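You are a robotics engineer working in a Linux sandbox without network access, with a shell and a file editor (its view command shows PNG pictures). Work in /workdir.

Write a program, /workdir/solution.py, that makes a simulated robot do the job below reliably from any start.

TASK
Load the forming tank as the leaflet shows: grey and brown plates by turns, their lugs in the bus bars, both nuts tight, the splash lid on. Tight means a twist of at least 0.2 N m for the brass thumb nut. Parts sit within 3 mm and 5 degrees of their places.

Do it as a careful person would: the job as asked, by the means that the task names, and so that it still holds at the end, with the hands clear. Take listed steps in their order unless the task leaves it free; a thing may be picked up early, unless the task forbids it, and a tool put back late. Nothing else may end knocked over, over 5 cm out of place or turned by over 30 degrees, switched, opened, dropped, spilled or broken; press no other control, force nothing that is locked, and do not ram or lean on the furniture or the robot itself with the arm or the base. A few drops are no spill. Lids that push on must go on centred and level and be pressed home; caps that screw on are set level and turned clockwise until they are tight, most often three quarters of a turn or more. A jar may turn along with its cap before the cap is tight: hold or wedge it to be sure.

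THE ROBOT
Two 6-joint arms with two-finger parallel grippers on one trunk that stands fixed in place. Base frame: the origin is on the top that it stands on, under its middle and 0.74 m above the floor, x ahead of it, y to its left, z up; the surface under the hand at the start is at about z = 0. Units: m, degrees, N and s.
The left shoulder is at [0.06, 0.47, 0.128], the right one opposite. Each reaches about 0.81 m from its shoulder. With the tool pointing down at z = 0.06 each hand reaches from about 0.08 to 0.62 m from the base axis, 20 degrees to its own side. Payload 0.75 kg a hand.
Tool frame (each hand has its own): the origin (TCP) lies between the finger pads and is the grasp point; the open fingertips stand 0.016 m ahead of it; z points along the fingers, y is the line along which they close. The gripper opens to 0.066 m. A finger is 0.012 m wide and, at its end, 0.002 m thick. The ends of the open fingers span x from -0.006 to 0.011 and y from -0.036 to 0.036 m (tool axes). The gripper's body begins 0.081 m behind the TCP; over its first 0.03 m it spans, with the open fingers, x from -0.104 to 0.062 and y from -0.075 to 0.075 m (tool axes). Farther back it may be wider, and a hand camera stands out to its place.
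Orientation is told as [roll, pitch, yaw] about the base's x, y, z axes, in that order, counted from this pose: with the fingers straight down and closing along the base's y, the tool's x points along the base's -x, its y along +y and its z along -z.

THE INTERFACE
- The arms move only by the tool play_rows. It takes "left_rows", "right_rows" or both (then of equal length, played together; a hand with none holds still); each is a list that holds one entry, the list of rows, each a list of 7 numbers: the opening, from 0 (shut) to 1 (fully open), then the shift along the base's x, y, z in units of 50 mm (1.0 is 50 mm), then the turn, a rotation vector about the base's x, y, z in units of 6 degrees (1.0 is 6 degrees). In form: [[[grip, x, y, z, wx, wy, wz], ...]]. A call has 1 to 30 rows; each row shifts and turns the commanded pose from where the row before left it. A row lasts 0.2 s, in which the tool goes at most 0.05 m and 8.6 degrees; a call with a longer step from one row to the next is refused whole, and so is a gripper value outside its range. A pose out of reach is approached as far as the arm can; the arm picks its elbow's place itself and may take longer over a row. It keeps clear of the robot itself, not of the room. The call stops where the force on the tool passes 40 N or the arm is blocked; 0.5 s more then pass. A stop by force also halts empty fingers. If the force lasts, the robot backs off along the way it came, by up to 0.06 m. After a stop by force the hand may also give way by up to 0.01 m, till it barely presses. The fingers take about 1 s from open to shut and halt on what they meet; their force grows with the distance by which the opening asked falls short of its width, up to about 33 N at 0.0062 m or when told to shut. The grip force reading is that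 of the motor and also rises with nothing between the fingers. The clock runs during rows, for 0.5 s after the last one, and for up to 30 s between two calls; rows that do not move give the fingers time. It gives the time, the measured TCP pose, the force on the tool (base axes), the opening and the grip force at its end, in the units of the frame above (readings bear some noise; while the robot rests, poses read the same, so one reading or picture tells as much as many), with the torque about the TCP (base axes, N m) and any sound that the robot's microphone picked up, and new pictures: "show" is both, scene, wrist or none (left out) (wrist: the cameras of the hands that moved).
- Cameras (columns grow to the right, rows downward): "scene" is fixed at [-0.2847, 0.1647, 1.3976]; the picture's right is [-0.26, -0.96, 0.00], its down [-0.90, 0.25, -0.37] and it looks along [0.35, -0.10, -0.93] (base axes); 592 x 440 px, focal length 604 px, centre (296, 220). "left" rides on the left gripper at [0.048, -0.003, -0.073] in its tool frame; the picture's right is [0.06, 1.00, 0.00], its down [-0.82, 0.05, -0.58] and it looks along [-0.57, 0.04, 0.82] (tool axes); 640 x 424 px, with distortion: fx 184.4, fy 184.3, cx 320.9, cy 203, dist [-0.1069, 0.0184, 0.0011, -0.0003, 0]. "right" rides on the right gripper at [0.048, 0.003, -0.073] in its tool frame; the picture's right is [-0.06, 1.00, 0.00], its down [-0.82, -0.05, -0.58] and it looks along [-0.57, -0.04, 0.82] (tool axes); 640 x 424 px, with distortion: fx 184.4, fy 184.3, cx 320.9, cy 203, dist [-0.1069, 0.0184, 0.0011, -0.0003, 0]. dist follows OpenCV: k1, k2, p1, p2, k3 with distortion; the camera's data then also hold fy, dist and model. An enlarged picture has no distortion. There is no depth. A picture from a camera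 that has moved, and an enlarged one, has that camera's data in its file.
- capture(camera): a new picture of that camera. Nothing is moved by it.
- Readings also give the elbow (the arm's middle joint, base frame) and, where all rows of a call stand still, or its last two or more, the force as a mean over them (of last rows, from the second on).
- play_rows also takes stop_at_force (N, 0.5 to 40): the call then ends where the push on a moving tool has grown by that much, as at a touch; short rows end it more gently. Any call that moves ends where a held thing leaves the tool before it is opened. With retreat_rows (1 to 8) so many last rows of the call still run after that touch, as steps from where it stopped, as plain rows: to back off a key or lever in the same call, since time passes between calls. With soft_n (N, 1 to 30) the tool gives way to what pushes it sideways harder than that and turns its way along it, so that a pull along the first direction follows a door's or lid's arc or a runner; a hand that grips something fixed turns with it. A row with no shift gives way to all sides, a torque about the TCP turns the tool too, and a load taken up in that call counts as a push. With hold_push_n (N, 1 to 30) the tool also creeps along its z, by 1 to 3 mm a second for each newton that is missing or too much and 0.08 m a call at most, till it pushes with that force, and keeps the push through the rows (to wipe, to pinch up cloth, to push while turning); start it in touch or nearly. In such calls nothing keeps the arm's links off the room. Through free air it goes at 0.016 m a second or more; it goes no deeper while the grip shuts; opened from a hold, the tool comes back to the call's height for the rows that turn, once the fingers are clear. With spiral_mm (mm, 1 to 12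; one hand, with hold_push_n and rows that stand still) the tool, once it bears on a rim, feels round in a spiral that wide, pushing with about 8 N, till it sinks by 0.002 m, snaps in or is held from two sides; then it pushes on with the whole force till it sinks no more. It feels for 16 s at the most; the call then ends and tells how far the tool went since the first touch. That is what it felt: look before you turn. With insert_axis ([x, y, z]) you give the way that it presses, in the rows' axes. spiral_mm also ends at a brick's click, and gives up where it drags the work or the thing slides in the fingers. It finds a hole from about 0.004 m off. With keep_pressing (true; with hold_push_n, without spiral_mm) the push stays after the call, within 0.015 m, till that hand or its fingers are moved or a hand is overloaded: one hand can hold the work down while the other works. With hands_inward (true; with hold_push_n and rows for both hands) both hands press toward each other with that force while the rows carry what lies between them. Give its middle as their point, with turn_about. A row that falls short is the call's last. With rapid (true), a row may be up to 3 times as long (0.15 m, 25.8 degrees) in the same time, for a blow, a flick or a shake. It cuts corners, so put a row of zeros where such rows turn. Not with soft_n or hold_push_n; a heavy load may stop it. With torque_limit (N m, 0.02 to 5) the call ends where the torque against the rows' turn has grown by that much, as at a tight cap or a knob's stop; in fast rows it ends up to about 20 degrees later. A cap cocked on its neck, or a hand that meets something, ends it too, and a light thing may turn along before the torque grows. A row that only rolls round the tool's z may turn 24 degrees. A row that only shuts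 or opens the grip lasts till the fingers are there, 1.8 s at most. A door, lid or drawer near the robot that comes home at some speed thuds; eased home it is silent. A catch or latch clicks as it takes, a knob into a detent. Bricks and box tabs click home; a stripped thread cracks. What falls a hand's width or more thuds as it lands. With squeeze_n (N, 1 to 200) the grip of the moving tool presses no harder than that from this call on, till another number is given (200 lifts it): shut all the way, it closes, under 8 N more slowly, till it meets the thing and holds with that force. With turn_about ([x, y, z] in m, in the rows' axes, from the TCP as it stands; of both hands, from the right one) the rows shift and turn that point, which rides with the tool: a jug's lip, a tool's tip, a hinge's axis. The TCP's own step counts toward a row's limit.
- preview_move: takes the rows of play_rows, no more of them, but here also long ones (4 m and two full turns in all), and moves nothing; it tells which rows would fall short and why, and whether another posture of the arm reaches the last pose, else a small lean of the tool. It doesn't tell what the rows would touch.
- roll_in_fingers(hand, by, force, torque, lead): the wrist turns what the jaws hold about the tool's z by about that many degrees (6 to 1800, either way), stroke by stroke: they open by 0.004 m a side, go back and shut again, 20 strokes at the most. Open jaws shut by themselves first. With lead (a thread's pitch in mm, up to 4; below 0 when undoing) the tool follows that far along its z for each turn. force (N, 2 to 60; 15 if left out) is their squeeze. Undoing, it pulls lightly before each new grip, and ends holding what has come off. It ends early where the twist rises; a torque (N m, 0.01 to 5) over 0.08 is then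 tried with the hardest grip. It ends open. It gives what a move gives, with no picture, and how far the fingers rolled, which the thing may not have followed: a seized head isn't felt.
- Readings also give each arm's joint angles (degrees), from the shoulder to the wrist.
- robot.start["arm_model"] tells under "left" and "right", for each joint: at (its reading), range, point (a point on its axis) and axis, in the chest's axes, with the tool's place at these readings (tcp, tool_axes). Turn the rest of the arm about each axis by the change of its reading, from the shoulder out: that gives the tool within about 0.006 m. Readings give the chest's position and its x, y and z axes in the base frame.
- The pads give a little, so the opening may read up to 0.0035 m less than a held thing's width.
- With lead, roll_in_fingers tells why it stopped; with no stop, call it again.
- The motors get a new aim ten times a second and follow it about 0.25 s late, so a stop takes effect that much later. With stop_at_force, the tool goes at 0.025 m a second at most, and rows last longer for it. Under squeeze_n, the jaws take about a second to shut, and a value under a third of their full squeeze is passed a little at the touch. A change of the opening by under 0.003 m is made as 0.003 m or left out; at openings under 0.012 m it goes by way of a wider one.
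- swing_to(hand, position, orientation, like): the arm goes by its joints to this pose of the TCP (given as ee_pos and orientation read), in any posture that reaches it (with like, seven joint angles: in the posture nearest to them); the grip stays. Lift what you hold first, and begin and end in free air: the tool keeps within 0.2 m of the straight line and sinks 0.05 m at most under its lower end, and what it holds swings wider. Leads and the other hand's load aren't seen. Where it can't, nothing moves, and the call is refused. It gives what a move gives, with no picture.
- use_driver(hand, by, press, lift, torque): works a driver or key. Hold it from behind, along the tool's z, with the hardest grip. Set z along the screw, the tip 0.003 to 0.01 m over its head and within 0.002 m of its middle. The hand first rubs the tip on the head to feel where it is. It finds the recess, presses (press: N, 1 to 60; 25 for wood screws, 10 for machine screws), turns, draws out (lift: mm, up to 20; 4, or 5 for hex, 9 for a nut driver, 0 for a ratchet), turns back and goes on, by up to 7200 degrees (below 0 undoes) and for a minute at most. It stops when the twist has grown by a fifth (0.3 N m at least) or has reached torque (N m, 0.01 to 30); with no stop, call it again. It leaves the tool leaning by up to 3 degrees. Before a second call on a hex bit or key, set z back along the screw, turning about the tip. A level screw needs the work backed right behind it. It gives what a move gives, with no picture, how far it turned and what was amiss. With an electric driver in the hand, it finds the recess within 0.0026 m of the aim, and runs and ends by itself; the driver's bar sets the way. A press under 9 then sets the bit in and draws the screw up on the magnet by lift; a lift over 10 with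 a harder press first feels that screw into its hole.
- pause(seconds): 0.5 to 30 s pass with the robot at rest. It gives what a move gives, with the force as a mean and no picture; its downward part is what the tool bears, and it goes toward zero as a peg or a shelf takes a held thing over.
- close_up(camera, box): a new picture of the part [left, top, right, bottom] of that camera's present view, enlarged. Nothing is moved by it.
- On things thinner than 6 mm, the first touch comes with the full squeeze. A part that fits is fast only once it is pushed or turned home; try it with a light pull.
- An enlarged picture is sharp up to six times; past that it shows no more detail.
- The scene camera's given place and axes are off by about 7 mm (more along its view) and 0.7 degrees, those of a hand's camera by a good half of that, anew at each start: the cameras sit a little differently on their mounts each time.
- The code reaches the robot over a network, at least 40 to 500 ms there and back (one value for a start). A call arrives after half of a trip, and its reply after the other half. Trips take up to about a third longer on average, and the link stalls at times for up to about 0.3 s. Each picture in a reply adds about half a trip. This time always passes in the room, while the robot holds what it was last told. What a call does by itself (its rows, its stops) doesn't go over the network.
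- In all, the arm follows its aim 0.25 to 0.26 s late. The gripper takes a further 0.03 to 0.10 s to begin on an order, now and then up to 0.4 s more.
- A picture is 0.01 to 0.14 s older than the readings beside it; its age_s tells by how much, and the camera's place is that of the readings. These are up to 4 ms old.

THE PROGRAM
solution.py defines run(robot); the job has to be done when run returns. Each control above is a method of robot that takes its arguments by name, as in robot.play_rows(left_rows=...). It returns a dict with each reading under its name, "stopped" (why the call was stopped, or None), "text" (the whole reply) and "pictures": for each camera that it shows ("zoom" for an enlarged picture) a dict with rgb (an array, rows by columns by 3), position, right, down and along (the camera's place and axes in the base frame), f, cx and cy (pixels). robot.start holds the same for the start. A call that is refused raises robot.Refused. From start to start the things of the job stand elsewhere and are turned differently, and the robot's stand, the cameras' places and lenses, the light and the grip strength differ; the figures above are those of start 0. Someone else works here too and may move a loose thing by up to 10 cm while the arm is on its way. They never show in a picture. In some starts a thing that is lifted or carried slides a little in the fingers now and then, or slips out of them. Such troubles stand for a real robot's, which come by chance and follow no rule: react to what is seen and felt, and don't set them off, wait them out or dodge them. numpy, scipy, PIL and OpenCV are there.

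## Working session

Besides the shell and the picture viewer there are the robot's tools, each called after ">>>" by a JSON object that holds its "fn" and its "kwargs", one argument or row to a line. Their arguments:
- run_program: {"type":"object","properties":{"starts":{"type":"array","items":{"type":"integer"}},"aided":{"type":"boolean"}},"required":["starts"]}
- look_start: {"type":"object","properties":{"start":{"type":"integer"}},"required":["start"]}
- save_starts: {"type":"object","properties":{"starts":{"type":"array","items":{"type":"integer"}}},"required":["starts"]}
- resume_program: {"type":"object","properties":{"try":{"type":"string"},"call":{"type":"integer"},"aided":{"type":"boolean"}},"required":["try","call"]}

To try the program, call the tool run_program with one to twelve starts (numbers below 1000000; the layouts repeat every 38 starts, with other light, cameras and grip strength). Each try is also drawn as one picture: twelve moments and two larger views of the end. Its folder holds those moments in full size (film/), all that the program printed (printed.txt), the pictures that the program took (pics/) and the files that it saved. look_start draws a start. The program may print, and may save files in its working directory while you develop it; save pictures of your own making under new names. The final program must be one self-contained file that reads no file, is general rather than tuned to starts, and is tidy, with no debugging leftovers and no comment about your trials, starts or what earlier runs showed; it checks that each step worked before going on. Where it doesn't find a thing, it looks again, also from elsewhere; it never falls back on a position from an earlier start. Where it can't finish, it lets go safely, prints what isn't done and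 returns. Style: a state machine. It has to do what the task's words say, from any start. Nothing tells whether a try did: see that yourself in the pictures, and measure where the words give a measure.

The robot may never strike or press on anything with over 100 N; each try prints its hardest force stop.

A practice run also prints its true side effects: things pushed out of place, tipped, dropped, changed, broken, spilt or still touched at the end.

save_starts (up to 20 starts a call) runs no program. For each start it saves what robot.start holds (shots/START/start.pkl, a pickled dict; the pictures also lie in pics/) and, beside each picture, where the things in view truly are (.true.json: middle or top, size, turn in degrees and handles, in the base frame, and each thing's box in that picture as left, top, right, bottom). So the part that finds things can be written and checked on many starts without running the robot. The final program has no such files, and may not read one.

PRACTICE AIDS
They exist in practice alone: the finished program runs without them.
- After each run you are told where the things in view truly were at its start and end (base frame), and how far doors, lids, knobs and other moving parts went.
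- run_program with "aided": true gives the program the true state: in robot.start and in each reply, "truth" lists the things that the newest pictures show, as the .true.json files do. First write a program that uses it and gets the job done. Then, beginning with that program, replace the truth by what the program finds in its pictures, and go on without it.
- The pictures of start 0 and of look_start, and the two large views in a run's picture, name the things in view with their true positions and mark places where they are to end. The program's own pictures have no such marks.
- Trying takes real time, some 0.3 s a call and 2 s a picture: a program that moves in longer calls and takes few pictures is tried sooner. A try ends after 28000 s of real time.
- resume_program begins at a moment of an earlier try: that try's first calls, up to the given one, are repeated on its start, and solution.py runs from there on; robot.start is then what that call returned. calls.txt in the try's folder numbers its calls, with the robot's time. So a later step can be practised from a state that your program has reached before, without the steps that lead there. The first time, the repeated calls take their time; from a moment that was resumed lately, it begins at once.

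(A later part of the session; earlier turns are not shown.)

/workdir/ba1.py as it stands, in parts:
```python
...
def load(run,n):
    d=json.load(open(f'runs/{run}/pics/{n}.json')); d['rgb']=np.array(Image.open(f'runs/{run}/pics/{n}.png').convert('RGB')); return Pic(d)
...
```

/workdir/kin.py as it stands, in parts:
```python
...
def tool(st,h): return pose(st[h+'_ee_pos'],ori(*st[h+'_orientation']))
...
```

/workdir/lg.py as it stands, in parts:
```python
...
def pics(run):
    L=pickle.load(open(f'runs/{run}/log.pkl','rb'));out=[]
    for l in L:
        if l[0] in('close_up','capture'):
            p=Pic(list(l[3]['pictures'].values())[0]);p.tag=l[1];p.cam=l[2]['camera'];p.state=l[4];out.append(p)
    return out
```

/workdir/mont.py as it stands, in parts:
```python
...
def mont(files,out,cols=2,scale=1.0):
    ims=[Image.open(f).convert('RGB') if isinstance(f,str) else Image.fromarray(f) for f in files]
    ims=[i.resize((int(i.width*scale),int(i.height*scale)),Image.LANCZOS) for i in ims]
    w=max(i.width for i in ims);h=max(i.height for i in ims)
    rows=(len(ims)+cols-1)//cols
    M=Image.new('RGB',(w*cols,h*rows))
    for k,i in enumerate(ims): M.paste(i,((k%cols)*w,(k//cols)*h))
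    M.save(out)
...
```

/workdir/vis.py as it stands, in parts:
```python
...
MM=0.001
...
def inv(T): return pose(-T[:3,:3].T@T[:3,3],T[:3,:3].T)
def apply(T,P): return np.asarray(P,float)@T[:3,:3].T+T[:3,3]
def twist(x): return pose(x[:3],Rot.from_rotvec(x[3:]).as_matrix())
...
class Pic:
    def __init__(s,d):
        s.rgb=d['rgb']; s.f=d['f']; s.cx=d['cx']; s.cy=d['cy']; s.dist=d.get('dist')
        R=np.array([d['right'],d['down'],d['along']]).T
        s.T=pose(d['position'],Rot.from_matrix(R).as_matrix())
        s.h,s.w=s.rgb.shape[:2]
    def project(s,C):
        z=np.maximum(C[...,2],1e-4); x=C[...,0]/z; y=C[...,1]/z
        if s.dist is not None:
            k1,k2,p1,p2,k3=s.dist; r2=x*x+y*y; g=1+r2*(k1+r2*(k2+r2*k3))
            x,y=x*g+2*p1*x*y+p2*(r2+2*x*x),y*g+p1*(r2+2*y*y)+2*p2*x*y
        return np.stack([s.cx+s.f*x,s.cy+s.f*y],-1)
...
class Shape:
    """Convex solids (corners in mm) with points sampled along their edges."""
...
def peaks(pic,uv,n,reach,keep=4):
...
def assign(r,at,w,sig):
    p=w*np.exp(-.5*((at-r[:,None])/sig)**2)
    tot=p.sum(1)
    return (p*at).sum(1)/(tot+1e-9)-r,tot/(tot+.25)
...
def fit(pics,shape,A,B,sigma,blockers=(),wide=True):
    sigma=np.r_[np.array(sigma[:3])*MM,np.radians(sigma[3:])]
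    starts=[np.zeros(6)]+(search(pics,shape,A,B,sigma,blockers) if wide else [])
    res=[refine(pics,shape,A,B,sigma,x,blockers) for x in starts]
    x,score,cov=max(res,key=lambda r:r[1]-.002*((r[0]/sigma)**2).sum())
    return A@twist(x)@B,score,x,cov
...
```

View /workdir/v/a.png

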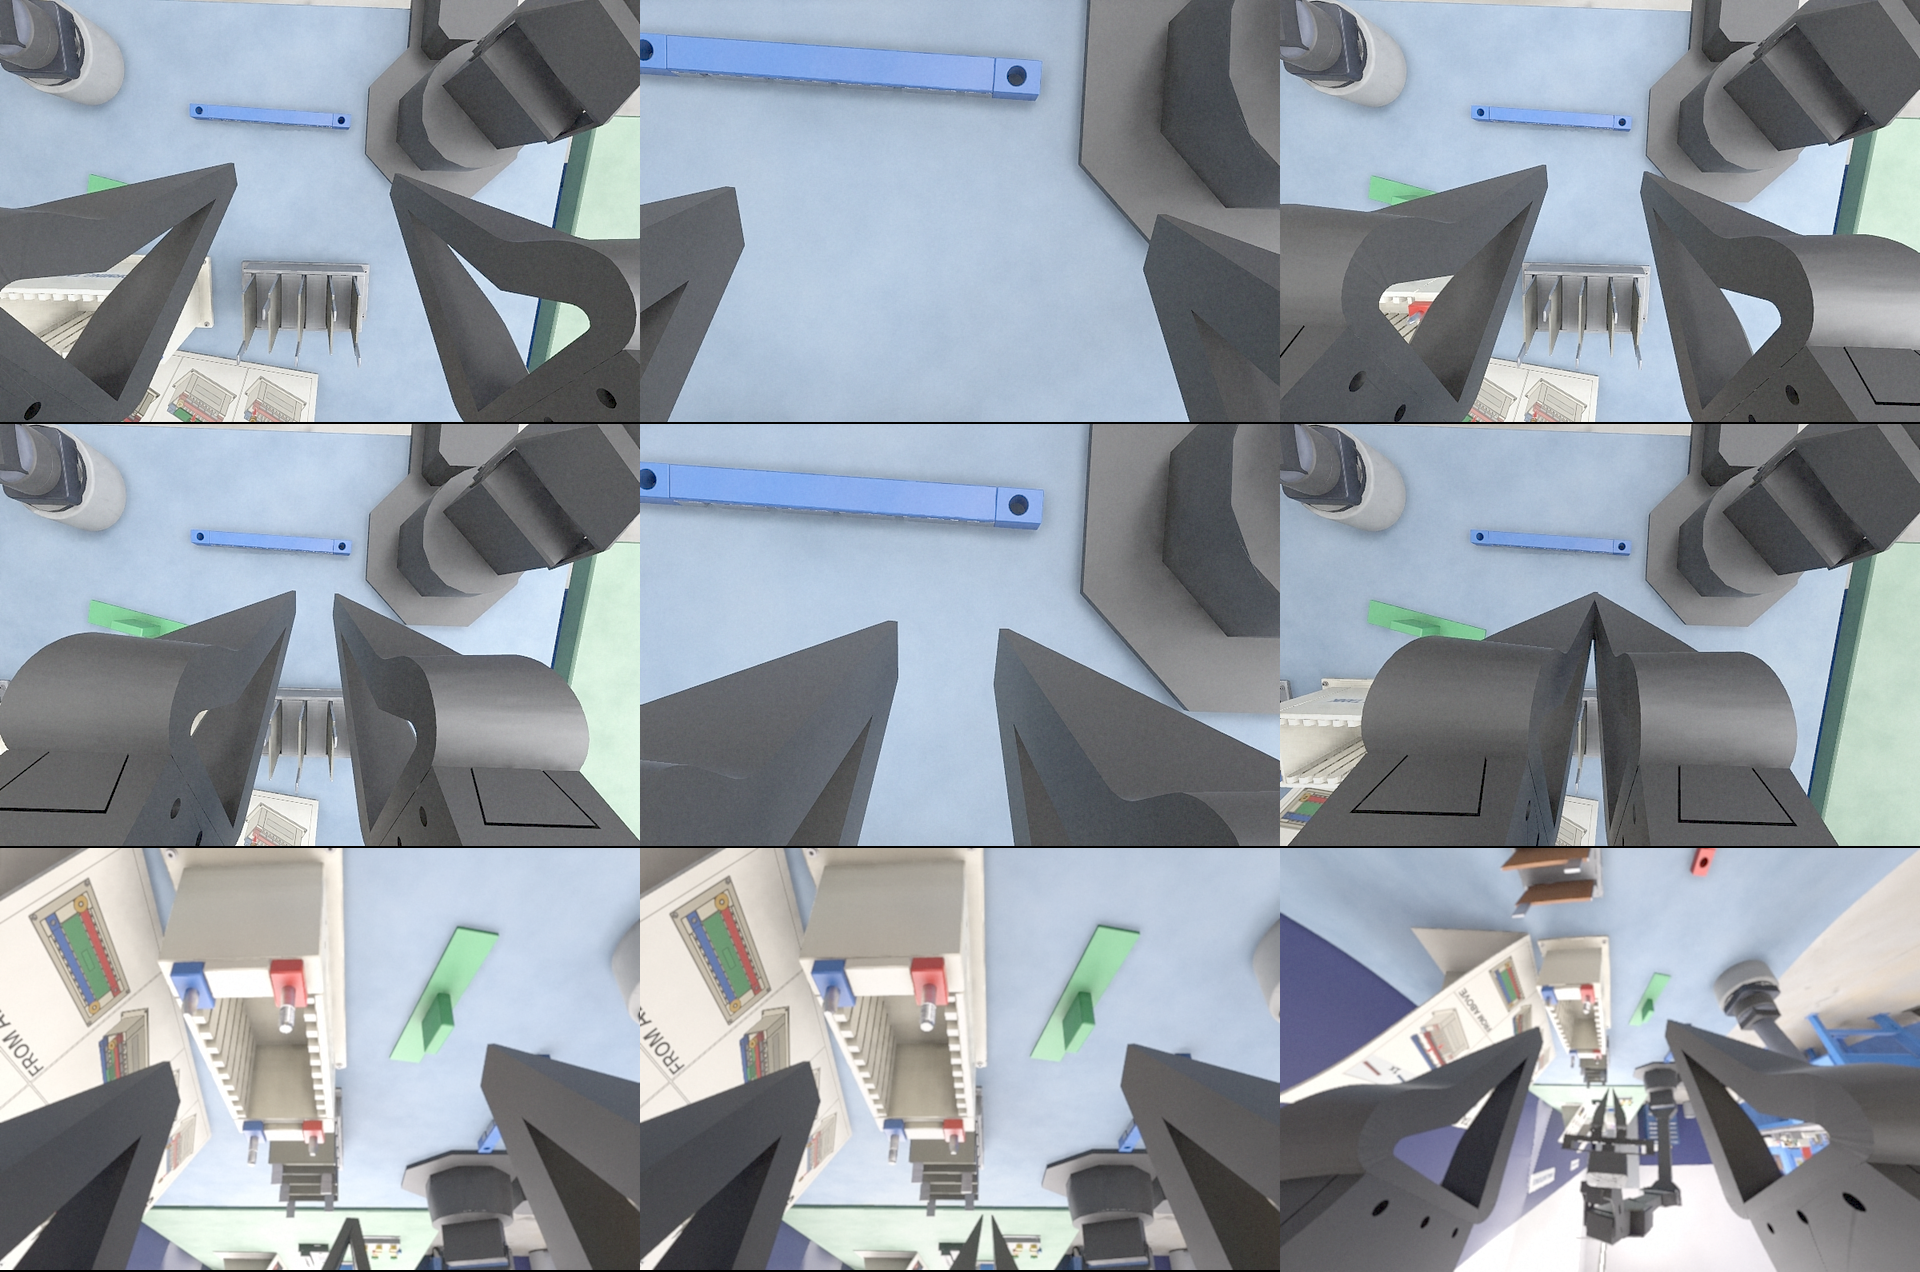

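```bash
cd /workdir && cat > f3.py <<'E'
from kin import *; from lg import pics; from mont import mont
np.set_printoptions(precision=2,suppress=True,linewidth=200)
FP=dict(x0=-6,x1=6,t0=2.2,zt=16,y0=0,xa=-11,ya=1.5,xc=14.5,tc=12,y1=0)
def wires(p,w):
    g=type('o',(),p);P=[];D=[]
    for a,b,n,lo,hi in (((g.x0,g.y0,g.zt),(g.x1,g.y1,g.zt),10,.15,.85),((g.x0,g.y0,g.zt),(g.xa,g.ya,-45),24,.05,1),((g.x1,g.t0,g.zt),(g.xc,g.tc,-10),20,.08,1)):
        for s in(1,-1):
            A,B=[(np.array(v)+[0,w*500,0])*[1,s,1]*MM for v in(a,b)]
            P+=list(np.linspace(A+(B-A)*lo,A+(B-A)*hi,n));D+=[(B-A)/np.linalg.norm(B-A)]*n
    return np.array(P),np.array(D)
def ol(pic,T,P,D):
    uv=pic.project(apply(T,P));t=pic.project(apply(T,P+D*MM))-uv;t/=np.linalg.norm(t,axis=1)[:,None]
    return uv,np.c_[-t[:,1],t[:,0]]
G=[]
for s in(0,1,2,6):
    P=pics(f'009_start{s}')
    for h,k in(('left',0),('right',6)):
        ps=[P[k+j] for j in(0,1,2,3,4)]
        for q in ps:q.w_=q.state[h+'_grip_width']
        m=inv(tool(ps[0].state,h))@ps[0].T
        S=Shape([np.array([(x,y*sg,z) for x,y,z in [(-6,33,16),(6,33,16),(-6,35.2,16),(6,35.2,16),(-9.5,33,-15),(9.5,33,-15),(-9.5,45,-15),(14,45,-15)]],float) for sg in(1,-1)],1.5)
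        x=fit([ps[0]],S,inv(m),np.eye(4),[3,3,3,.3,.3,.3])[2]
        G.append([ps,inv(m),x])
p=dict(FP);free=[k for k in p if k not in('zt','x0')];n=len(free)
for sig in(8,6,4,3,2,1.5,1,1,.8,.8):
    rows=[];N=n+6*len(G)
    for v,(ps,A,x) in enumerate(G):
        for pic in ps:
            P,D=wires(p,pic.w_);uv,nn=ol(pic,A@twist(x),P,D);at,w=peaks(pic,uv,nn,max(3,2.5*sig));J=np.zeros((len(P),N))
            f=lambda x,P:((pic.project(apply(A@twist(x),P))-uv)*nn).sum(1)
            for k in range(n):J[:,k]=f(x,wires({**p,free[k]:p[free[k]]+.01},pic.w_)[0])/.01
            for k in range(6):J[:,n+6*v+k]=f(x+np.eye(6)[k]*1e-6,P)/1e-6
            rows.append((J,at,w))
    J,at,w=[np.vstack(a) for a in zip(*rows)];dx=np.zeros(N);X=np.r_[np.zeros(n),np.ravel([g[2] for g in G])]
    pr=np.r_[np.ones(n)/4,np.tile(np.r_[[.003**-2]*3,[.005**-2]*3],len(G))]
    for _ in range(10):
        e,W=assign(J@dx,at,w,sig);W=W/max(sig,1)**2;H=(J.T*W)@J+np.diag(pr);dx+=np.linalg.solve(H,(J.T*W)@e-pr*(X+dx))
    for k in range(n):p[free[k]]+=dx[k]
    for v in range(len(G)):G[v][2]=G[v][2]+dx[n+6*v:n+6*v+6]
    print((w*np.exp(-.5*(at-(J@dx)[:,None])**2)).max(1).mean().round(2),', '.join('%s=%.2f'%(k,p[k]) for k in p))
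for g in G:print(g[2]*np.r_[[1e3]*3,[57.3]*3])
ims=[]
for v,k in((0,0),(0,1),(0,4),(3,0),(3,2),(3,4)):
    pic=G[v][0][k];im=((pic.rgb/255.)**.6*255).astype('uint8')
    for u in ol(pic,G[v][1]@twist(G[v][2]),*wires(p,pic.w_))[0]:cv2.circle(im,tuple(np.round(u*16).astype(int)),12,(255,0,255),-1,cv2.LINE_AA,4)
    ims.append(im)
mont(ims,'v/a.png',3,1)
import pickle;pickle.dump([(g[1]@twist(g[2])) for g in G],open('mounts.pkl','wb'))
E
python3 f3.py
```

```text
0.43 x0=-6.00, x1=6.26, t0=2.09, zt=16.00, y0=1.16, xa=-15.78, ya=3.99, xc=12.71, tc=11.99, y1=-0.37
0.53 x0=-6.00, x1=5.75, t0=1.90, zt=16.00, y0=0.86, xa=-22.50, ya=5.71, xc=11.51, tc=12.54, y1=-0.36
0.75 x0=-6.00, x1=4.51, t0=1.55, zt=16.00, y0=0.13, xa=-27.15, ya=6.31, xc=9.85, tc=12.86, y1=-0.18
0.81 x0=-6.00, x1=4.18, t0=1.42, zt=16.00, y0=-0.01, xa=-27.85, ya=6.19, xc=9.38, tc=12.97, y1=-0.07
0.82 x0=-6.00, x1=4.07, t0=1.50, zt=16.00, y0=-0.07, xa=-27.83, ya=6.11, xc=9.20, tc=13.11, y1=-0.04
0.82 x0=-6.00, x1=4.02, t0=1.56, zt=16.00, y0=-0.08, xa=-27.88, ya=6.13, xc=9.15, tc=13.17, y1=-0.04
0.82 x0=-6.00, x1=4.00, t0=1.57, zt=16.00, y0=-0.08, xa=-27.98, ya=6.17, xc=9.13, tc=13.16, y1=-0.04
0.82 x0=-6.00, x1=4.00, t0=1.57, zt=16.00, y0=-0.08, xa=-27.99, ya=6.17, xc=9.13, tc=13.16, y1=-0.03
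0.82 x0=-6.00, x1=3.99, t0=1.57, zt=16.00, y0=-0.08, xa=-28.00, ya=6.17, xc=9.12, tc=13.17, y1=-0.04
0.82 x0=-6.00, x1=3.99, t0=1.57, zt=16.00, y0=-0.08, xa=-28.00, ya=6.17, xc=9.13, tc=13.17, y1=-0.04
[ 5.64 -2.95  1.24 -0.28  0.19  0.23]
[ 2.57  1.48 -4.64 -0.21 -0.61  0.01]
[-3.17 -2.17  9.04  0.02  0.1   0.03]
[ 3.03  0.61  1.41 -0.13  0.12 -0.02]
[ 2.79 -1.06  2.34  0.45 -0.08  0.17]
[ 2.1  -1.13  5.66 -0.34 -0.08 -0.04]
[ 3.19  1.07  0.34  0.48  0.34 -0.38]
[ 5.66 -7.81  2.7  -0.01  0.03 -0.36]
```

View /workdir/v/a.png

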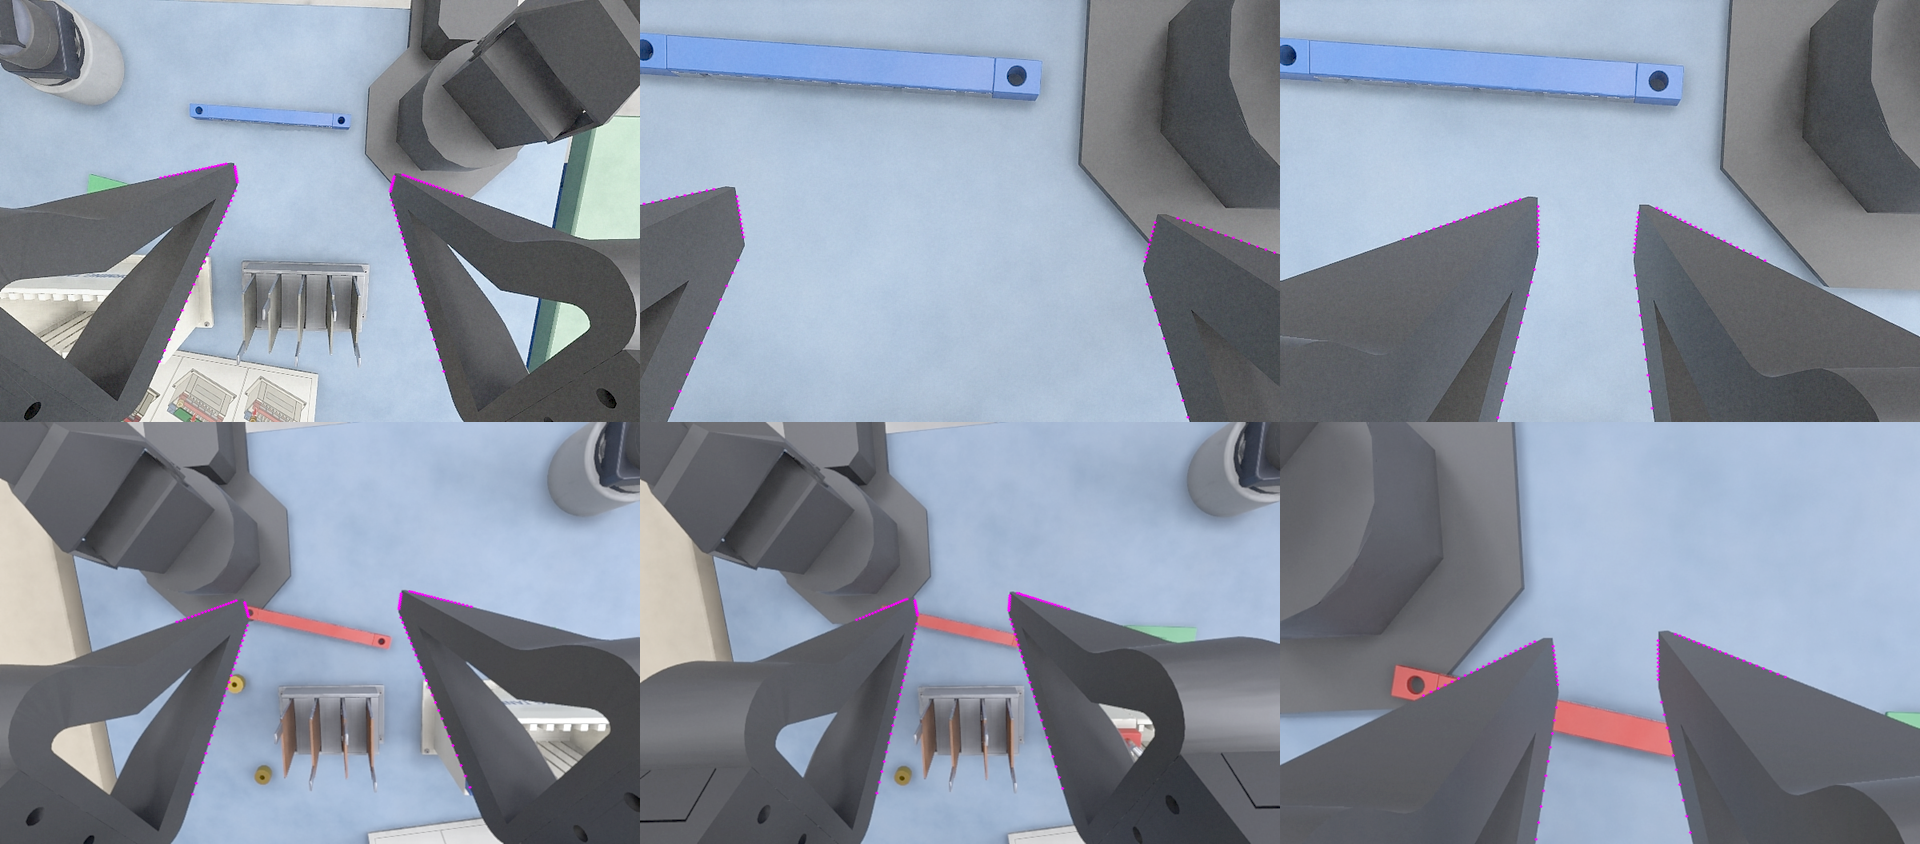

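```bash
cd /workdir && mkdir -p old && cp vis.py models.py kin.py old/ && cat > p1.py <<'E'
"""Load the forming tank: plates, bus bars, thumb nuts and splash lid.

The arms are soft and their readings are some degrees off, so all fine work goes by sight. Edge models
of the parts are fitted to the hand cameras' pictures: the tank tells where a hand truly is, and the idle
hand watches from the side while a part is lined up. Poses are 4x4 matrices in the tank's frame (origin on
the table under its middle, x from the red to the blue side), in m; the parts' drawings are in mm.
"""
import cv2
import numpy as np
from scipy.spatial import ConvexHull
from scipy.spatial.transform import Rotation

MM = 0.001


# ---------------------------------------------------------------- poses

def pose(p=(0, 0, 0), R=None):
    T = np.eye(4)
    T[:3, 3] = p
    if R is not None:
        T[:3, :3] = R
    return T


def turn(yaw=0.0, pitch=0.0, roll=0.0):
    return Rotation.from_euler('ZYX', [yaw, pitch, roll], degrees=True).as_matrix()


def angles(R):
    return Rotation.from_matrix(R).as_euler('ZYX', degrees=True)


def rotvec(R):
    return Rotation.from_matrix(R).as_rotvec(degrees=True)


def inv(T):
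    return pose(-T[:3, :3].T @ T[:3, 3], T[:3, :3].T)


def apply(T, P):
    return np.asarray(P, float) @ T[:3, :3].T + T[:3, 3]


def twist(x):
    """The pose for a shift (m) and a rotation vector (degrees)."""
    return pose(x[:3], Rotation.from_rotvec(x[3:], degrees=True).as_matrix())


def gap(A, B):
    """Shift and rotation vector that take pose B to pose A."""
    return np.r_[A[:3, 3] - B[:3, 3], rotvec(A[:3, :3] @ B[:3, :3].T)]


def shifted(T, x=0.0, y=0.0, z=0.0):
    return pose((x, y, z)) @ T


def at_height(T, z):
    return shifted(T, z=z - T[2, 3])


def wrap(angle, period=360.0):
    return (angle + period / 2) % period - period / 2


# ---------------------------------------------------------------- edge models

def box(x0, x1, y0, y1, z0, z1):
    return np.array([[x, y, z] for x in (x0, x1) for y in (y0, y1) for z in (z0, z1)], float)


def post(x, y, rings, sides=12):
    a = np.arange(sides) * 2 * np.pi / sides
    return np.vstack([np.c_[x + r * np.cos(a), y + r * np.sin(a), np.full(sides, z)] for r, z in rings])


def ring(x, y, z, radius):
    corners = post(x, y, [(radius, z)], 16)
    return list(zip(corners, np.roll(corners, 1, 0)))


class Shape:
    """Convex solids and marks on them, with points sampled along all edges.

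    A row of `edges` holds a point, the edge's direction and the normals of the two faces that meet there.
    """

    def __init__(self, solids=(), marks=(), spacing=3.0):
        self.hulls, rows = [], []

        def sample(a, b, n1, n2):
            length = np.linalg.norm(b - a)
            n = max(1, round(length / (spacing * max(1, np.sqrt(length / 25)))))
            rows.extend([(a + (b - a) * t) * MM, (b - a) / length, n1, n2] for t in (np.arange(n) + .5) / n)

        for corners in solids:
            hull = ConvexHull(corners)
            normals = hull.equations[:, :3]
            self.hulls.append(np.unique(hull.equations.round(5), axis=0) * [1, 1, 1, MM])
            for i, k in np.argwhere(hull.neighbors > np.arange(len(normals))[:, None]):
                j = hull.neighbors[i, k]
                if spacing and normals[i] @ normals[j] < 0.9995:
                    sample(*corners[np.delete(hull.simplices[i], k)], normals[i], normals[j])
        for (a, b), normal in marks:
            sample(np.array(a, float), np.array(b, float), normal, normal)
        self.edges = np.array(rows, float).reshape(-1, 4, 3)

    def at(self, T):
        moved = Shape()
        moved.edges = self.edges @ T[:3, :3].T
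        moved.edges[:, 0] += T[:3, 3]
        moved.hulls = [planes @ inv(T) for planes in self.hulls]
        return moved

    def __add__(self, other):
        both = Shape()
        both.edges = np.concatenate([self.edges, other.edges])
        both.hulls = self.hulls + other.hulls
        return both

    def hides(self, eye, points):
        """Which of the points lie in or behind one of the solids."""
        if not self.hulls or not len(points):
            return np.zeros(len(points), bool)
        planes = np.vstack(self.hulls).astype(np.float32)
        first = np.cumsum([0] + [len(h) for h in self.hulls[:-1]])
        near = planes[:, :3] @ eye.astype(np.float32) + planes[:, 3]
        far = points.astype(np.float32) @ planes[:, :3].T + planes[:, 3]
        t = near / np.where(near == far, 1e-9, near - far)
        enter = np.maximum.reduceat(np.where(near > 0, np.where(far > 0, 2, t), 0), first, axis=1)
        leave = np.minimum.reduceat(np.where((near <= 0) & (far > 0), t, 1), first, axis=1)
        return (enter < leave).any(1)


# ---------------------------------------------------------------- pictures and fitting

class View:
    """A picture, the camera's pose, and what stands in front of the things looked for."""

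    def __init__(self, picture):
        self.rgb = picture['rgb']
        self.f, self.centre = picture['f'], np.array([picture['cx'], picture['cy']])
        self.dist = picture.get('dist')
        self.size = np.array(self.rgb.shape[1::-1])
        axes = np.array([picture['right'], picture['down'], picture['along']]).T
        self.given = pose(picture['position'], Rotation.from_matrix(axes).as_matrix())
        self.T = self.given
        self.screen = Shape()
        self._gradients = self._edge_maps = None

    def project(self, points):
        C = apply(inv(self.T), points)
        xy = C[..., :2] / np.maximum(C[..., 2:], 1e-4)
        if self.dist is not None:
            k1, k2, p1, p2, k3 = self.dist
            x, y = xy[..., 0], xy[..., 1]
            r2 = x * x + y * y
            gain = 1 + r2 * (k1 + r2 * (k2 + r2 * k3))
            xy = np.stack([x * gain + 2 * p1 * x * y + p2 * (r2 + 2 * x * x),
                           y * gain + p1 * (r2 + 2 * y * y) + 2 * p2 * x * y], -1)
        return self.centre + self.f * xy

    def shows(self, points, margin=4):
        C = apply(inv(self.T), points)
        uv = self.project(points)
        ahead = (C[..., 2] > 0.015) & (np.hypot(C[..., 0], C[..., 1]) < 2.2 * C[..., 2])
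        return ahead & (uv > margin).all(-1) & (uv < self.size - 1 - margin).all(-1)

    def gradients(self):
        if self._gradients is None:
            smooth = cv2.GaussianBlur(np.log(self.rgb.astype(np.float32) + 40), (0, 0), 0.9)
            self._gradients = [cv2.Sobel(smooth, -1, *d, ksize=3, scale=1 / 8) for d in ((1, 0), (0, 1))]
        return self._gradients

    def edge_maps(self):
        """For each of eight directions, how near a pixel is to an edge that runs that way."""
        if self._edge_maps is None:
            maps = []
            for a in np.arange(8, dtype=np.float32) * np.float32(np.pi / 8):
                e = edge_strength(*self.gradients(), np.cos(a), np.sin(a))
                e = cv2.GaussianBlur(cv2.dilate(e / (e + FAINT_EDGE), np.ones((3, 3))), (0, 0), 1.5)
                maps.append(e - 0.7 * cv2.blur(e, (25, 25)))
            self._edge_maps = np.array(maps)
        return self._edge_maps

    def outline(self, shape, T):
        """The edge points that show when the shape has pose T: their places on it, and their directions."""
        P, D, n1, n2 = shape.edges.transpose(1, 0, 2)
        eye = apply(inv(T), self.T[:3, 3])
        sight = (eye - P) / np.linalg.norm(eye - P, axis=1)[:, None]
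        front1, front2, bend = (sight * n1).sum(1) >= 0, (sight * n2).sum(1) >= 0, (n1 * n2).sum(1)
        drawn = (front1 ^ front2) | (front1 & ((bend < 0.8) | (bend > 0.9999)))
        i = np.flatnonzero(drawn & (np.abs((sight * D).sum(1)) < 0.992) & self.shows(apply(T, P)))
        outside = P[i] + 0.15 * MM * (n1[i] + n2[i])
        i = i[~shape.hides(eye, outside) & ~self.screen.hides(self.T[:3, 3], apply(T, outside))]
        return P[i], D[i]

    def trace(self, T, P, D):
        """Pixels and edge normals of an outline."""
        uv = self.project(apply(T, P))
        along = self.project(apply(T, P + MM * D)) - uv
        along /= np.linalg.norm(along, axis=1)[:, None] + 1e-12
        return uv, along[:, ::-1] * [-1, 1]

    def edges_near(self, uv, normal, reach):
        """Offsets (pixels along each normal) and weights of the four best edges near each point."""
        steps = np.arange(-reach, reach + .01, .5)
        line = uv[:, None] + steps[:, None] * normal[:, None]
        along = (normal[:, ::-1] * [1, -1])[:, None]
        gx, gy = [sum(cv2.remap(g, (line + d * along).astype(np.float32), None, cv2.INTER_LINEAR)
                      for d in (-2, 0, 2)) / 3 for g in self.gradients()]
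        e = np.sqrt(edge_strength(gx, gy, normal[:, 0, None, None], normal[:, 1, None, None]))
        before, here, after = e[:, :-2], e[:, 1:-1], e[:, 2:]
        peak = (here > before) & (here >= after)
        offset = steps[1:-1] + .25 * (before - after) / np.where(peak, before - 2 * here + after, -1)
        weight = peak * here ** 2 / (here ** 2 + FAINT_EDGE)
        best = np.argsort(-weight * np.exp(-.5 * (offset / reach) ** 2), axis=1)[:, :4]
        return np.take_along_axis(offset, best, 1), np.take_along_axis(weight, best, 1)


FAINT_EDGE = 0.015 ** 2


def edge_strength(gx, gy, nx, ny):
    across, along = gx * nx + gy * ny, gy * nx - gx * ny
    return np.maximum((across * across - 3 * along * along).sum(-1), 0)


class Fit:
    """The pose A * twist(x) * B at which a shape's edges best match the views.

    sigma (three in mm, three in degrees) tells how far x may be from zero. `score` is the share of the
    outline that was found, `scores` the same for each view, and `spread` the uncertainty that is left.
    """

    def __init__(self, views, shape, A, sigma, B=np.eye(4), search=1500):
        self.A, self.B = A, B
        self.sigma = np.array(sigma, float) * [MM, MM, MM, 1, 1, 1]
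        self.x, self.score, self.spread = np.zeros(6), 0.0, np.array(sigma, float)
        self.scores = [0.0] * len(views)
        if self.look(views, shape):
            starts = [self.x] + (self.search(search) if search else [])
            self.x = max((self.refine(x, (4, 2, 1)) for x in starts),
                         key=lambda r: r[1].mean() - .002 * ((r[0] / self.sigma) ** 2).sum())[0]
            if self.look(views, shape):
                self.x, found, cov = self.refine(self.x, (1.5, .8))
                self.score = found.mean()
                self.spread = np.sqrt(np.diag(cov)) * sigma
                parts = np.split(found, np.cumsum([len(P) for _, P, _ in self.outlines])[:-1])
                by_view = {view: part.mean() for (view, _, _), part in zip(self.outlines, parts)}
                self.scores = [by_view.get(view, 0.0) for view in views]
        self.T = self.pose(self.x)

    def pose(self, x):
        return self.A @ twist(x) @ self.B

    def look(self, views, shape):
        outlines = [(view, *view.outline(shape, self.pose(self.x))) for view in views]
        self.outlines = [o for o in outlines if len(o[1]) >= 8]
        return bool(self.outlines)

    def search(self, count):
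        """A few distinct, promising values of x, found by breeding random ones."""
        rng = np.random.default_rng(0)
        samples = []
        for view, P, D in self.outlines:
            some = rng.permutation(len(P))[:200]
            normal = view.trace(self.pose(self.x), P[some], D[some])[1]
            direction = np.round(np.arctan2(normal[:, 1], normal[:, 0]) * 8 / np.pi).astype(int) % 8
            samples.append((view, apply(self.B, P[some]), direction))

        def pixels(X, view, P):
            R = self.A[:3, :3] @ Rotation.from_rotvec(X[:, 3:], degrees=True).as_matrix()
            return view.project(P @ R.transpose(0, 2, 1) + apply(self.A, X[:, None, :3]))

        def best(X, n):
            merit = -.002 * len(samples) * ((X / self.sigma) ** 2).sum(1)
            for view, P, direction in samples:
                uv = pixels(X, view, P).round()
                inside = uv.clip(0, view.size - 1).astype(int)
                hits = view.edge_maps()[direction, inside[..., 1], inside[..., 0]]
                merit += (hits * (inside == uv).all(-1)).mean(1)
            return X[np.argsort(-merit)[:n]]

        X = rng.normal(size=(count, 6)) * self.sigma
        for spread in (.45, .3, .2, .12, .07):
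            X = best(X, count // 25)
            X = np.vstack([X, np.repeat(X, 12, 0) + rng.normal(size=(12 * len(X), 6)) * self.sigma * spread])
        X = best(X, count // 10)
        places = np.concatenate([pixels(X, view, P[:30]) for view, P, _ in samples], 1)
        kept = []
        for k in range(len(X)):
            if all(np.abs(places[k] - places[j]).mean() > 2 for j in kept):
                kept.append(k)
        return list(X[kept[:4]])

    def refine(self, x, widths):
        """Draw the outline onto nearby edges, letting each point choose among them ever more narrowly."""
        for width in widths:
            traces = [(view, P, *view.trace(self.pose(x), P, D)) for view, P, D in self.outlines]
            near = [view.edges_near(uv, normal, max(3, 2.5 * width)) for view, _, uv, normal in traces]
            offset, weight = map(np.vstack, zip(*near))
            J = np.array([np.concatenate([((view.project(apply(self.pose(x + d), P)) - uv) * normal).sum(1)
                                          for view, P, uv, normal in traces])
                          for d in np.diag(self.sigma * 1e-3)]).T / 1e-3
            step = np.zeros(6)
            for _ in range(6):
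                miss = offset - (J @ step)[:, None]
                belief = weight * np.exp(-.5 * (miss / width) ** 2)
                trust = 1 / (belief.sum(1) + .25) / (2 * max(width, 1)) ** 2
                H = (J.T * (trust * belief.sum(1))) @ J + np.eye(6)
                step += np.linalg.solve(H, J.T @ (trust * (belief * miss).sum(1)) - x / self.sigma - step)
            x = x + step * self.sigma
        found = (weight * np.exp(-.5 * (offset - (J @ step)[:, None]) ** 2)).max(1)
        return x, found, np.linalg.inv(H)
E
cat > f4.py <<'E'
from p1 import *; import pickle,time
np.set_printoptions(precision=2,suppress=True,linewidth=200)
R0=np.diag([-1.,1,-1])
def tool(st,h): return pose(st[h+'_ee_pos'],turn(*st[h+'_orientation'][::-1])@R0)
def fingers(w):
    marks=[]
    for a,b in (((-5,0,16),(3,0,16)),((-6.7,.15,14),(-28,6.2,-45)),((4.4,2.5,14),(9.1,13.2,-10))):
        for s in(1,-1): marks.append(([np.add(v,(0,w*500,0))*[1,s,1] for v in(a,b)],(1,0,0)))
    return Shape(marks=marks,spacing=1.2)
X=[]
for s in range(38):
    st=pickle.load(open(f'shots/{s}/start.pkl','rb'))
    for h in('left','right'):
        v=View(st['pictures'][h]);v.T=inv(tool(st,h))@v.given;t=time.time()
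        f=Fit([v],fingers(.066),np.eye(4),[3.5,3.5,3.5,.3,.3,.3]);X.append(np.r_[f.score,f.x*[1e3,1e3,1e3,1,1,1],f.spread,time.time()-t])
X=np.array(X);print(X[[0,1,2,3,4,5,12,13]]);print(np.sort(X[:,0])[:10]);k=X[:,0]>.6;print(k.sum(),X[k].mean(0),X[k].std(0))
E
python3 f4.py
```

```text
[[ 0.97  5.44 -3.21  1.12 -0.11  0.07  0.2   0.18  0.18  0.54  0.24  0.27  0.22  0.18]
 [ 0.95  2.89  1.35 -5.2  -0.03 -0.08  0.04  0.18  0.18  0.51  0.23  0.27  0.23  0.17]
 [ 0.97 -3.07 -2.57  8.88  0.02  0.09  0.04  0.21  0.19  0.61  0.24  0.28  0.23  0.14]
 [ 0.96  3.2   0.22  1.33 -0.02  0.02 -0.    0.19  0.18  0.55  0.24  0.27  0.22  0.14]
 [ 0.9   2.69 -1.17  2.17  0.25  0.02 -0.06  0.2   0.19  0.58  0.24  0.28  0.23  0.13]
 [ 0.98  2.27 -1.07  5.1  -0.08  0.04  0.04  0.2   0.19  0.59  0.24  0.28  0.23  0.14]
 [ 0.95  3.1   1.07  0.16  0.29  0.09 -0.26  0.18  0.18  0.54  0.24  0.27  0.22  0.13]
 [ 0.96  5.43 -7.48  2.68  0.09  0.04 -0.2   0.18  0.18  0.56  0.24  0.27  0.22  0.13]]
[0.9  0.91 0.93 0.93 0.94 0.94 0.94 0.94 0.94 0.95]
76 [ 0.96  4.52  0.15 -0.62  0.06  0.03 -0.02  0.18  0.18  0.53  0.23  0.27  0.22  0.13] [0.02 3.23 2.53 3.68 0.12 0.04 0.14 0.02 0.01 0.03 0.   0.   0.01 0.01]
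```

```bash
cd /workdir && python3 - <<'E'
import pickle,json,numpy as np
for s in range(38):
    st=pickle.load(open(f'shots/{s}/start.pkl','rb'))
    T={}
    for c in ('scene','left','right'):
        for t in json.load(open(f'shots/{s}/pics/000_{c}.true.json'))['things']: T[(t['name'],tuple(t['centre']))]=t
    pl=[t for t in T.values() if 'positive' in t['name']];c=np.array([pl[0]['centre'][0]+.005,max(t['centre'][1] for t in pl)+.201])
    f=lambda t:'%s(%4d %4d %4d)'%(t['name'][:2] if 'leaf' not in t['name'] else 'LF',(t['centre'][0]-c[0])*1e3,(t['centre'][1]-c[1])*1e3,t['yaw'])
    print('%2d'%s,c.round(2),np.round(st['left_ee_pos'],2),np.round(st['right_ee_pos'],2),' '.join(f(t) for t in sorted(T.values(),key=lambda t:t['name']) if 'plate' not in t['name']))
E
```

```text
 0 [0.31 0.03] [0.28 0.06 0.27] [ 0.31 -0.17  0.27] bl(-251  212   88) br(  12 -374   21) br(  71 -408  169) re(-169 -302   86) sp(-135   34 -103) LF( 194   60 -100)
 1 [ 0.31 -0.07] [0.4  0.47 0.26] [ 0.28 -0.36  0.27] bl(-148  342 -116) br( -57 -388 -166) br(  91 -359 -104) re(-138 -267   76) sp(-114  -32   86)
 2 [ 0.26 -0.02] [0.4  0.47 0.26] [ 0.41 -0.37  0.27] bl(-178  245   32) br(  93 -380   47) br(  30 -368    4) re(-108 -286 -105) sp(-125   60  -88) LF( 213  -61  -86)
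 3 [0.31 0.03] [0.28 0.07 0.27] [ 0.29 -0.2   0.27] bl(-244  216   45) br( -13 -452  133) br( 186 -277 -158) re(-163 -234  -84) sp(-118   66  -92) LF( 285   18  -98)
 4 [ 0.26 -0.02] [0.28 0.05 0.27] [ 0.3  -0.29  0.27] bl(-211  181  -80) br( -54 -374  -76) br(  57 -444   19) re(-238 -177 -128) sp(-115   -2 -101) LF( 248  123  -95)
 5 [ 0.31 -0.02] [0.3  0.47 0.32] [ 0.29 -0.2   0.32] bl(-208  152   85) br( -90 -454   72) br( -96 -336 -175) re(-215 -231  116) sp(-148   29   93) LF( 206    2 -100)
 6 [ 0.26 -0.02] [0.28 0.07 0.27] [ 0.41 -0.36  0.27] bl(-240  239  117) br(  28 -371   89) br( -31 -418  -11) re(-260 -141  -19) sp(-143   17  -96) LF( 273   10 -102)
 7 [0.31 0.03] [0.33 0.12 0.27] [ 0.31 -0.17  0.27] bl(-248  224  149) br(  10 -376 -143) br(  -6 -440  -69) re(-186 -252   45) sp(-148   20  -60) LF( 248  -99 -101)
 8 [0.31 0.03] [0.27 0.1  0.3 ] [ 0.32 -0.15  0.27] bl(-170  268   41) br( -88 -353   -1) br(  52 -368  140) re(-177 -231  113) sp(-129    0 -114) LF( 220  -59 -101)
 9 [0.31 0.03] [0.27 0.09 0.3 ] [ 0.32 -0.15  0.27] bl(-219  191 -122) br( -21 -375   38) br( 140 -391 -103) re(-187 -199  122) sp( -91   89  -94) LF( 234  -62  -85)
10 [0.21 0.03] [0.33 0.13 0.27] [ 0.31 -0.16  0.27] bl(-203  223  -47) br(  47 -375  -59) br(  97 -370   19) re(-159 -247  -58) sp(-102  -41  -81) LF( 211  -78 -104)
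11 [0.31 0.03] [0.27 0.11 0.3 ] [ 0.26 -0.12  0.29] bl(-132  215  -74) br(  53 -436  -22) br(  59 -386  -20) re(-175 -221 -115) sp(-115   17  -89) LF( 306   84  -91)
12 [0.31 0.03] [0.33 0.14 0.27] [ 0.33 -0.13  0.27] bl(-290  132 -127) br( -96 -348 -142) br(  32 -403   70) re(-169 -217  -74) sp(-123    0  -73) LF( 276   40  -83)
13 [0.26 0.03] [0.33 0.11 0.27] [ 0.3  -0.19  0.29] bl(-171  225  111) br( -60 -358  180) br(  -9 -403  129) re(-189 -263  -85) sp(-149   13 -103) LF( 246  122  -83)
14 [0.31 0.03] [0.27 0.09 0.3 ] [ 0.33 -0.13  0.27] bl(-130  304   71) br(-131 -401   31) br(   6 -389 -130) re(-201 -169  108) sp(-112  102  -80) LF( 229   12 -107)
15 [ 0.26 -0.02] [0.29 0.04 0.27] [ 0.3  -0.18  0.27] bl(-180  259  114) br( -74 -348  -52) br( -13 -393  133) re(-212 -148  -61) sp(-109  -60  -89) LF( 237   58 -104)
16 [ 0.31 -0.07] [0.3  0.47 0.32] [ 0.29 -0.34  0.32] bl(-159  244   68) br( -34 -458   37) br(  83 -382  138) re(-223 -123  -59) sp(-115   43  -98)
17 [0.31 0.03] [0.33 0.12 0.27] [ 0.32 -0.14  0.27] bl(-183  276 -112) br(-134 -363 -110) br(  38 -406 -114) re(-218 -186  -36) sp(-132   55  -80) LF( 202  -12  -92)
18 [0.26 0.03] [0.28 0.05 0.27] [ 0.3  -0.18  0.27] bl(-237  170  -13) br( -44 -370 -152) br(  52 -366 -117) re(-174 -330  -28) sp( -98  -27  -86) LF( 262  -55 -100)
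19 [0.31 0.03] [0.27 0.11 0.3 ] [ 0.3  -0.19  0.31] bl(-132  269  -72) br(  36 -371  -83) br( 197 -284  -39) re(-195 -287 -102) sp(-135  -68  -87) LF( 221   47  -78)
20 [ 0.31 -0.07] [0.29 0.03 0.27] [ 0.31 -0.28  0.33] bl(-224  259   81) br(  92 -347 -116) br( 113 -289  163) re(-274 -204  136) sp(-139   42 -106) LF( 283   93  -94)
21 [0.31 0.03] [0.33 0.12 0.27] [ 0.26 -0.11  0.3 ] bl(-260  197   67) br( -91 -334 -103) br( 134 -461   39) re(-165 -134  -86) sp( -94  -65  -82) LF( 230   49  -94)
22 [ 0.26 -0.02] [0.34 0.1  0.27] [ 0.34 -0.25  0.27] bl(-157  224   78) br(-168 -297  -91) br(  31 -415 -128) re(-216 -144 -125) sp( -97  -45  -88) LF( 235 -118 -102)
23 [ 0.31 -0.02] [0.28 0.05 0.27] [ 0.32 -0.27  0.27] bl(-213  236  -51) br( -82 -362  -63) br(  84 -333 -143) re(-219 -258 -106) sp(-123  -16  -76) LF( 284  138  -95)
24 [0.31 0.03] [0.28 0.09 0.31] [ 0.3  -0.18  0.27] bl(-196  251  -97) br(-166 -391  -23) br(  15 -383  -79) re(-150 -216  128) sp(-131   36 -108) LF( 214  -19  -89)
25 [0.31 0.03] [0.28 0.07 0.29] [ 0.26 -0.12  0.3 ] bl(-219  171 -143) br(  45 -500   96) br( 151 -362   71) re(-269 -192  -52) sp( -93 -110  -92) LF( 238   19  -74)
26 [0.31 0.03] [0.28 0.06 0.27] [ 0.32 -0.15  0.27] bl(-275  137   87) br( -29 -480  -78) br( 157 -332  149) re(-189 -222  -27) sp(-109  -40  -82) LF( 238  -51  -73)
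27 [0.31 0.03] [0.33 0.13 0.27] [ 0.33 -0.14  0.27] bl(-148  230  101) br( -10 -358   65) br(-101 -407  -33) re(-111 -266  108) sp(-112  -52  -62) LF( 219  110  -72)
28 [0.31 0.03] [0.28 0.08 0.27] [ 0.32 -0.15  0.27] bl(-230  224  -11) br( -34 -381   -4) br(  72 -351  -73) re(-229 -226 -110) sp(-124   66  -74) LF( 295  -38  -84)
29 [0.31 0.03] [0.26 0.11 0.3 ] [ 0.32 -0.16  0.27] bl(-200  139 -176) br( 101 -350   96) br(   4 -416   57) re(-199 -273  -92) sp(-138  -26   98) LF( 273   18 -102)
30 [ 0.26 -0.02] [0.28 0.06 0.27] [ 0.31 -0.28  0.27] bl(-186  222  -38) br( -94 -352  -64) br( 213 -229  -39) re(-251 -159  144) sp(-124   26  -80) LF( 243   44  -93)
31 [0.31 0.03] [0.28 0.06 0.27] [ 0.3  -0.19  0.27] bl(-177  128  -85) br( -66 -485 -134) br( -90 -348  -80) re(-192 -229 -144) sp( -97    0  -87) LF( 288  -12  -92)
32 [0.31 0.03] [0.33 0.12 0.27] [ 0.32 -0.15  0.27] bl(-219  156  116) br(   1 -387   89) br( -10 -437  100) re(-201 -278  -15) sp(-112 -105  -96) LF( 222 -121  -77)
33 [0.31 0.03] [0.33 0.12 0.27] [ 0.31 -0.16  0.27] bl(-186  209  -35) br(-118 -378    7) br(   4 -381  -66) re(-242 -241 -179) sp( -99  -26  -88) LF( 212  102  -98)
34 [ 0.31 -0.07] [0.4  0.47 0.26] [ 0.4  -0.39  0.27] bl( -94  275  102) br( -45 -370    9) br(  13 -387    8) re(-290 -137  107) sp(-113  -17  -85) LF( 276  -95  -80)
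35 [0.31 0.03] [0.28 0.08 0.27] [ 0.29 -0.21  0.31] bl(-144  244  115) br(  46 -402  148) br( -13 -367  -47) re(-142 -311 -116) sp(-110    0  -85) LF( 246 -118  -83)
36 [0.26 0.03] [0.33 0.13 0.27] [ 0.32 -0.14  0.27] bl(-157  253   65) br( -32 -378 -172) br( 167 -345  -81) re(-248 -237   46) sp(-141  -47 -108) LF( 248   -1  -88)
37 [0.31 0.03] [0.28 0.06 0.27] [ 0.32 -0.14  0.27] bl(-202  181  -64) br( -74 -389   38) br(  61 -398 -118) re(-168 -251 -129) sp(-107  -48  -83) LF( 273  110  -80)
```

```bash
cd /workdir && cat > col.py <<'E'
from p1 import *; import pickle,json
np.set_printoptions(precision=2,suppress=True,linewidth=200)
D={}
for s in range(38):
    st=pickle.load(open(f'shots/{s}/start.pkl','rb'))
    for c in('scene','left','right'):
        hsv=cv2.cvtColor(cv2.blur(st['pictures'][c]['rgb'].astype(np.float32)/255,(3,3)),cv2.COLOR_RGB2HSV)
        k=(hsv[...,0]>190)&(hsv[...,0]<235)&(hsv[...,2]>.25)&(hsv[...,1]>.15)
        D.setdefault('table',[]).append(np.r_[np.median(hsv[k],0),np.percentile(hsv[k][:,1],90)])
        for t in json.load(open(f'shots/{s}/pics/000_{c}.true.json'))['things']:
            if 'box' not in t or 'leaf' in t['name'] or 'nega' in t['name']: continue
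            l,u,r,b=t['box'];a=hsv[u:b+1,l:r+1].reshape(-1,3)
            if len(a)<60: continue
            h0={'blu':220,'red':0,'spl':135,'bra':40,'sma':20}[t['name'][:3]]
            a=a[(np.abs(wrap(a[:,0]-h0))<30)&(a[:,2]>.15)]
            if len(a)<20: continue
            a=a[np.argsort(-a[:,1]*a[:,2])[:max(5,len(a)//12)]];a[:,0]=wrap(a[:,0]-h0)+h0
            D.setdefault(t['name'],[]).append(np.median(a,0))
for k,v in D.items(): print(k,len(v),*np.percentile(v,[0,3,50,97,100],axis=0).T)
E
python3 col.py
```

```text
table 114 [201.63 206.6  214.23 217.94 223.35] [0.16 0.17 0.24 0.34 0.38] [0.38 0.49 0.61 0.74 0.78] [0.18 0.19 0.28 0.57 0.61]
small positive plate 382 [12.56 17.3  20.27 38.68 46.71] [0.26 0.38 0.52 0.64 0.76] [0.26 0.3  0.43 0.59 0.74]
red bus bar 44 [-9.74  0.08  2.56  4.85 29.77] [0.04 0.09 0.7  0.74 0.75] [0.16 0.31 0.8  0.97 0.99]
blue bus bar 53 [210.28 217.77 222.78 236.47 236.94] [0.16 0.23 0.55 0.64 0.66] [0.16 0.26 0.76 0.91 0.98]
splash lid 68 [112.87 120.46 132.26 144.38 159.62] [0.03 0.29 0.44 0.52 0.54] [0.49 0.54 0.67 0.81 0.82]
brass thumb nut 173 [27.94 36.95 40.12 43.5  46.38] [0.07 0.63 0.71 0.75 0.77] [0.31 0.37 0.58 0.9  1.  ]
```

```bash
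cd /workdir && cat > col.py <<'E'
from p1 import *; import pickle,json; from mont import mont
np.set_printoptions(precision=2,suppress=True,linewidth=200)
def tints(rgb):
    log=np.log(cv2.GaussianBlur(rgb.astype(np.float32),(0,0),.8)+8)
    tint=log[...,[0,2]]-log[...,1:2]
    blue=tint[...,1]-tint[...,0]
    table=(blue>.08)&(blue<.6)&(tint[...,1]>.02)&(rgb[...,1]>70)
    return tint-np.median(tint[table],0)
REF=dict(blu=(-.4,.35),red=(1.2,-.15),spl=(-.4,-.55),bra=(.4,-1.1),sma=(.6,-.5))
D={}
for s in range(38):
    st=pickle.load(open(f'shots/{s}/start.pkl','rb'))
    for c in('scene','left','right'):
        T=tints(st['pictures'][c]['rgb'])
        for t in json.load(open(f'shots/{s}/pics/000_{c}.true.json'))['things']:
            if 'box' not in t or 'leaf' in t['name'] or 'nega' in t['name']: continue
            l,u,r,b=t['box'];a=T[u:b+1,l:r+1].reshape(-1,2)
            if len(a)<60: continue
            d=np.array(REF[t['name'][:3]]);a=a[np.linalg.norm(a-d,axis=1)<.7*np.linalg.norm(d)]
            if len(a)<20: continue
            D.setdefault(t['name'],[]).append(np.median(a,0))
for k,v in D.items(): v=np.array(v);print(k,len(v),*np.percentile(np.c_[v,np.hypot(*v.T),np.degrees(np.arctan2(v[:,1],v[:,0]))],[0,3,50,97,100],axis=0).T)
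C=dict(blue=(140,28,.25),red=(-7,14,.7),green=(-122,22,.36),brass=(-69,12,.75))
ims=[]
for s,c in((0,'scene'),(5,'scene'),(10,'scene'),(21,'scene'),(26,'left'),(21,'right'),(13,'right'),(33,'right'),(37,'left')):
    rgb=pickle.load(open(f'shots/{s}/start.pkl','rb'))['pictures'][c]['rgb'];T=tints(rgb);a=np.degrees(np.arctan2(T[...,1],T[...,0]));m=np.hypot(T[...,0],T[...,1]);im=rgb//3
    for (k,(h,w,lo)),col in zip(C.items(),[(0,100,255),(255,0,0),(0,255,0),(255,255,0)]): im[(np.abs(wrap(a-h))<w)&(m>lo)&(rgb.max(-1)>45)]=col
    ims.append(im)
mont(ims,'v/a.png',3,1)
E
python3 col.py
```

```text
small positive plate 382 [0.16 0.27 0.45 0.55 0.55] [-0.47 -0.45 -0.34 -0.19 -0.15] [0.25 0.35 0.56 0.71 0.72] [-66.94 -40.09 -36.78 -33.12 -31.78]
red bus bar 41 [0.63 0.85 0.95 1.08 1.09] [-0.19 -0.19 -0.15 -0.12 -0.09] [0.64 0.86 0.96 1.09 1.11] [-13.38 -10.92  -8.83  -7.49  -6.11]
blue bus bar 41 [-0.27 -0.25 -0.14 -0.1  -0.08] [0.26 0.26 0.31 0.39 0.4 ] [0.28 0.28 0.34 0.46 0.48] [106.74 110.17 114.97 123.54 124.18]
splash lid 67 [-0.54 -0.52 -0.39 -0.26 -0.03] [-0.62 -0.59 -0.52 -0.43 -0.29] [0.3  0.51 0.66 0.78 0.82] [-132.09 -131.78 -126.51 -119.7   -95.72]
brass thumb nut 172 [0.27 0.29 0.34 0.37 0.46] [-1.01 -1.   -0.82 -0.57 -0.36] [0.49 0.65 0.88 1.06 1.08] [-72.13 -71.01 -67.29 -60.02 -47.62]
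```

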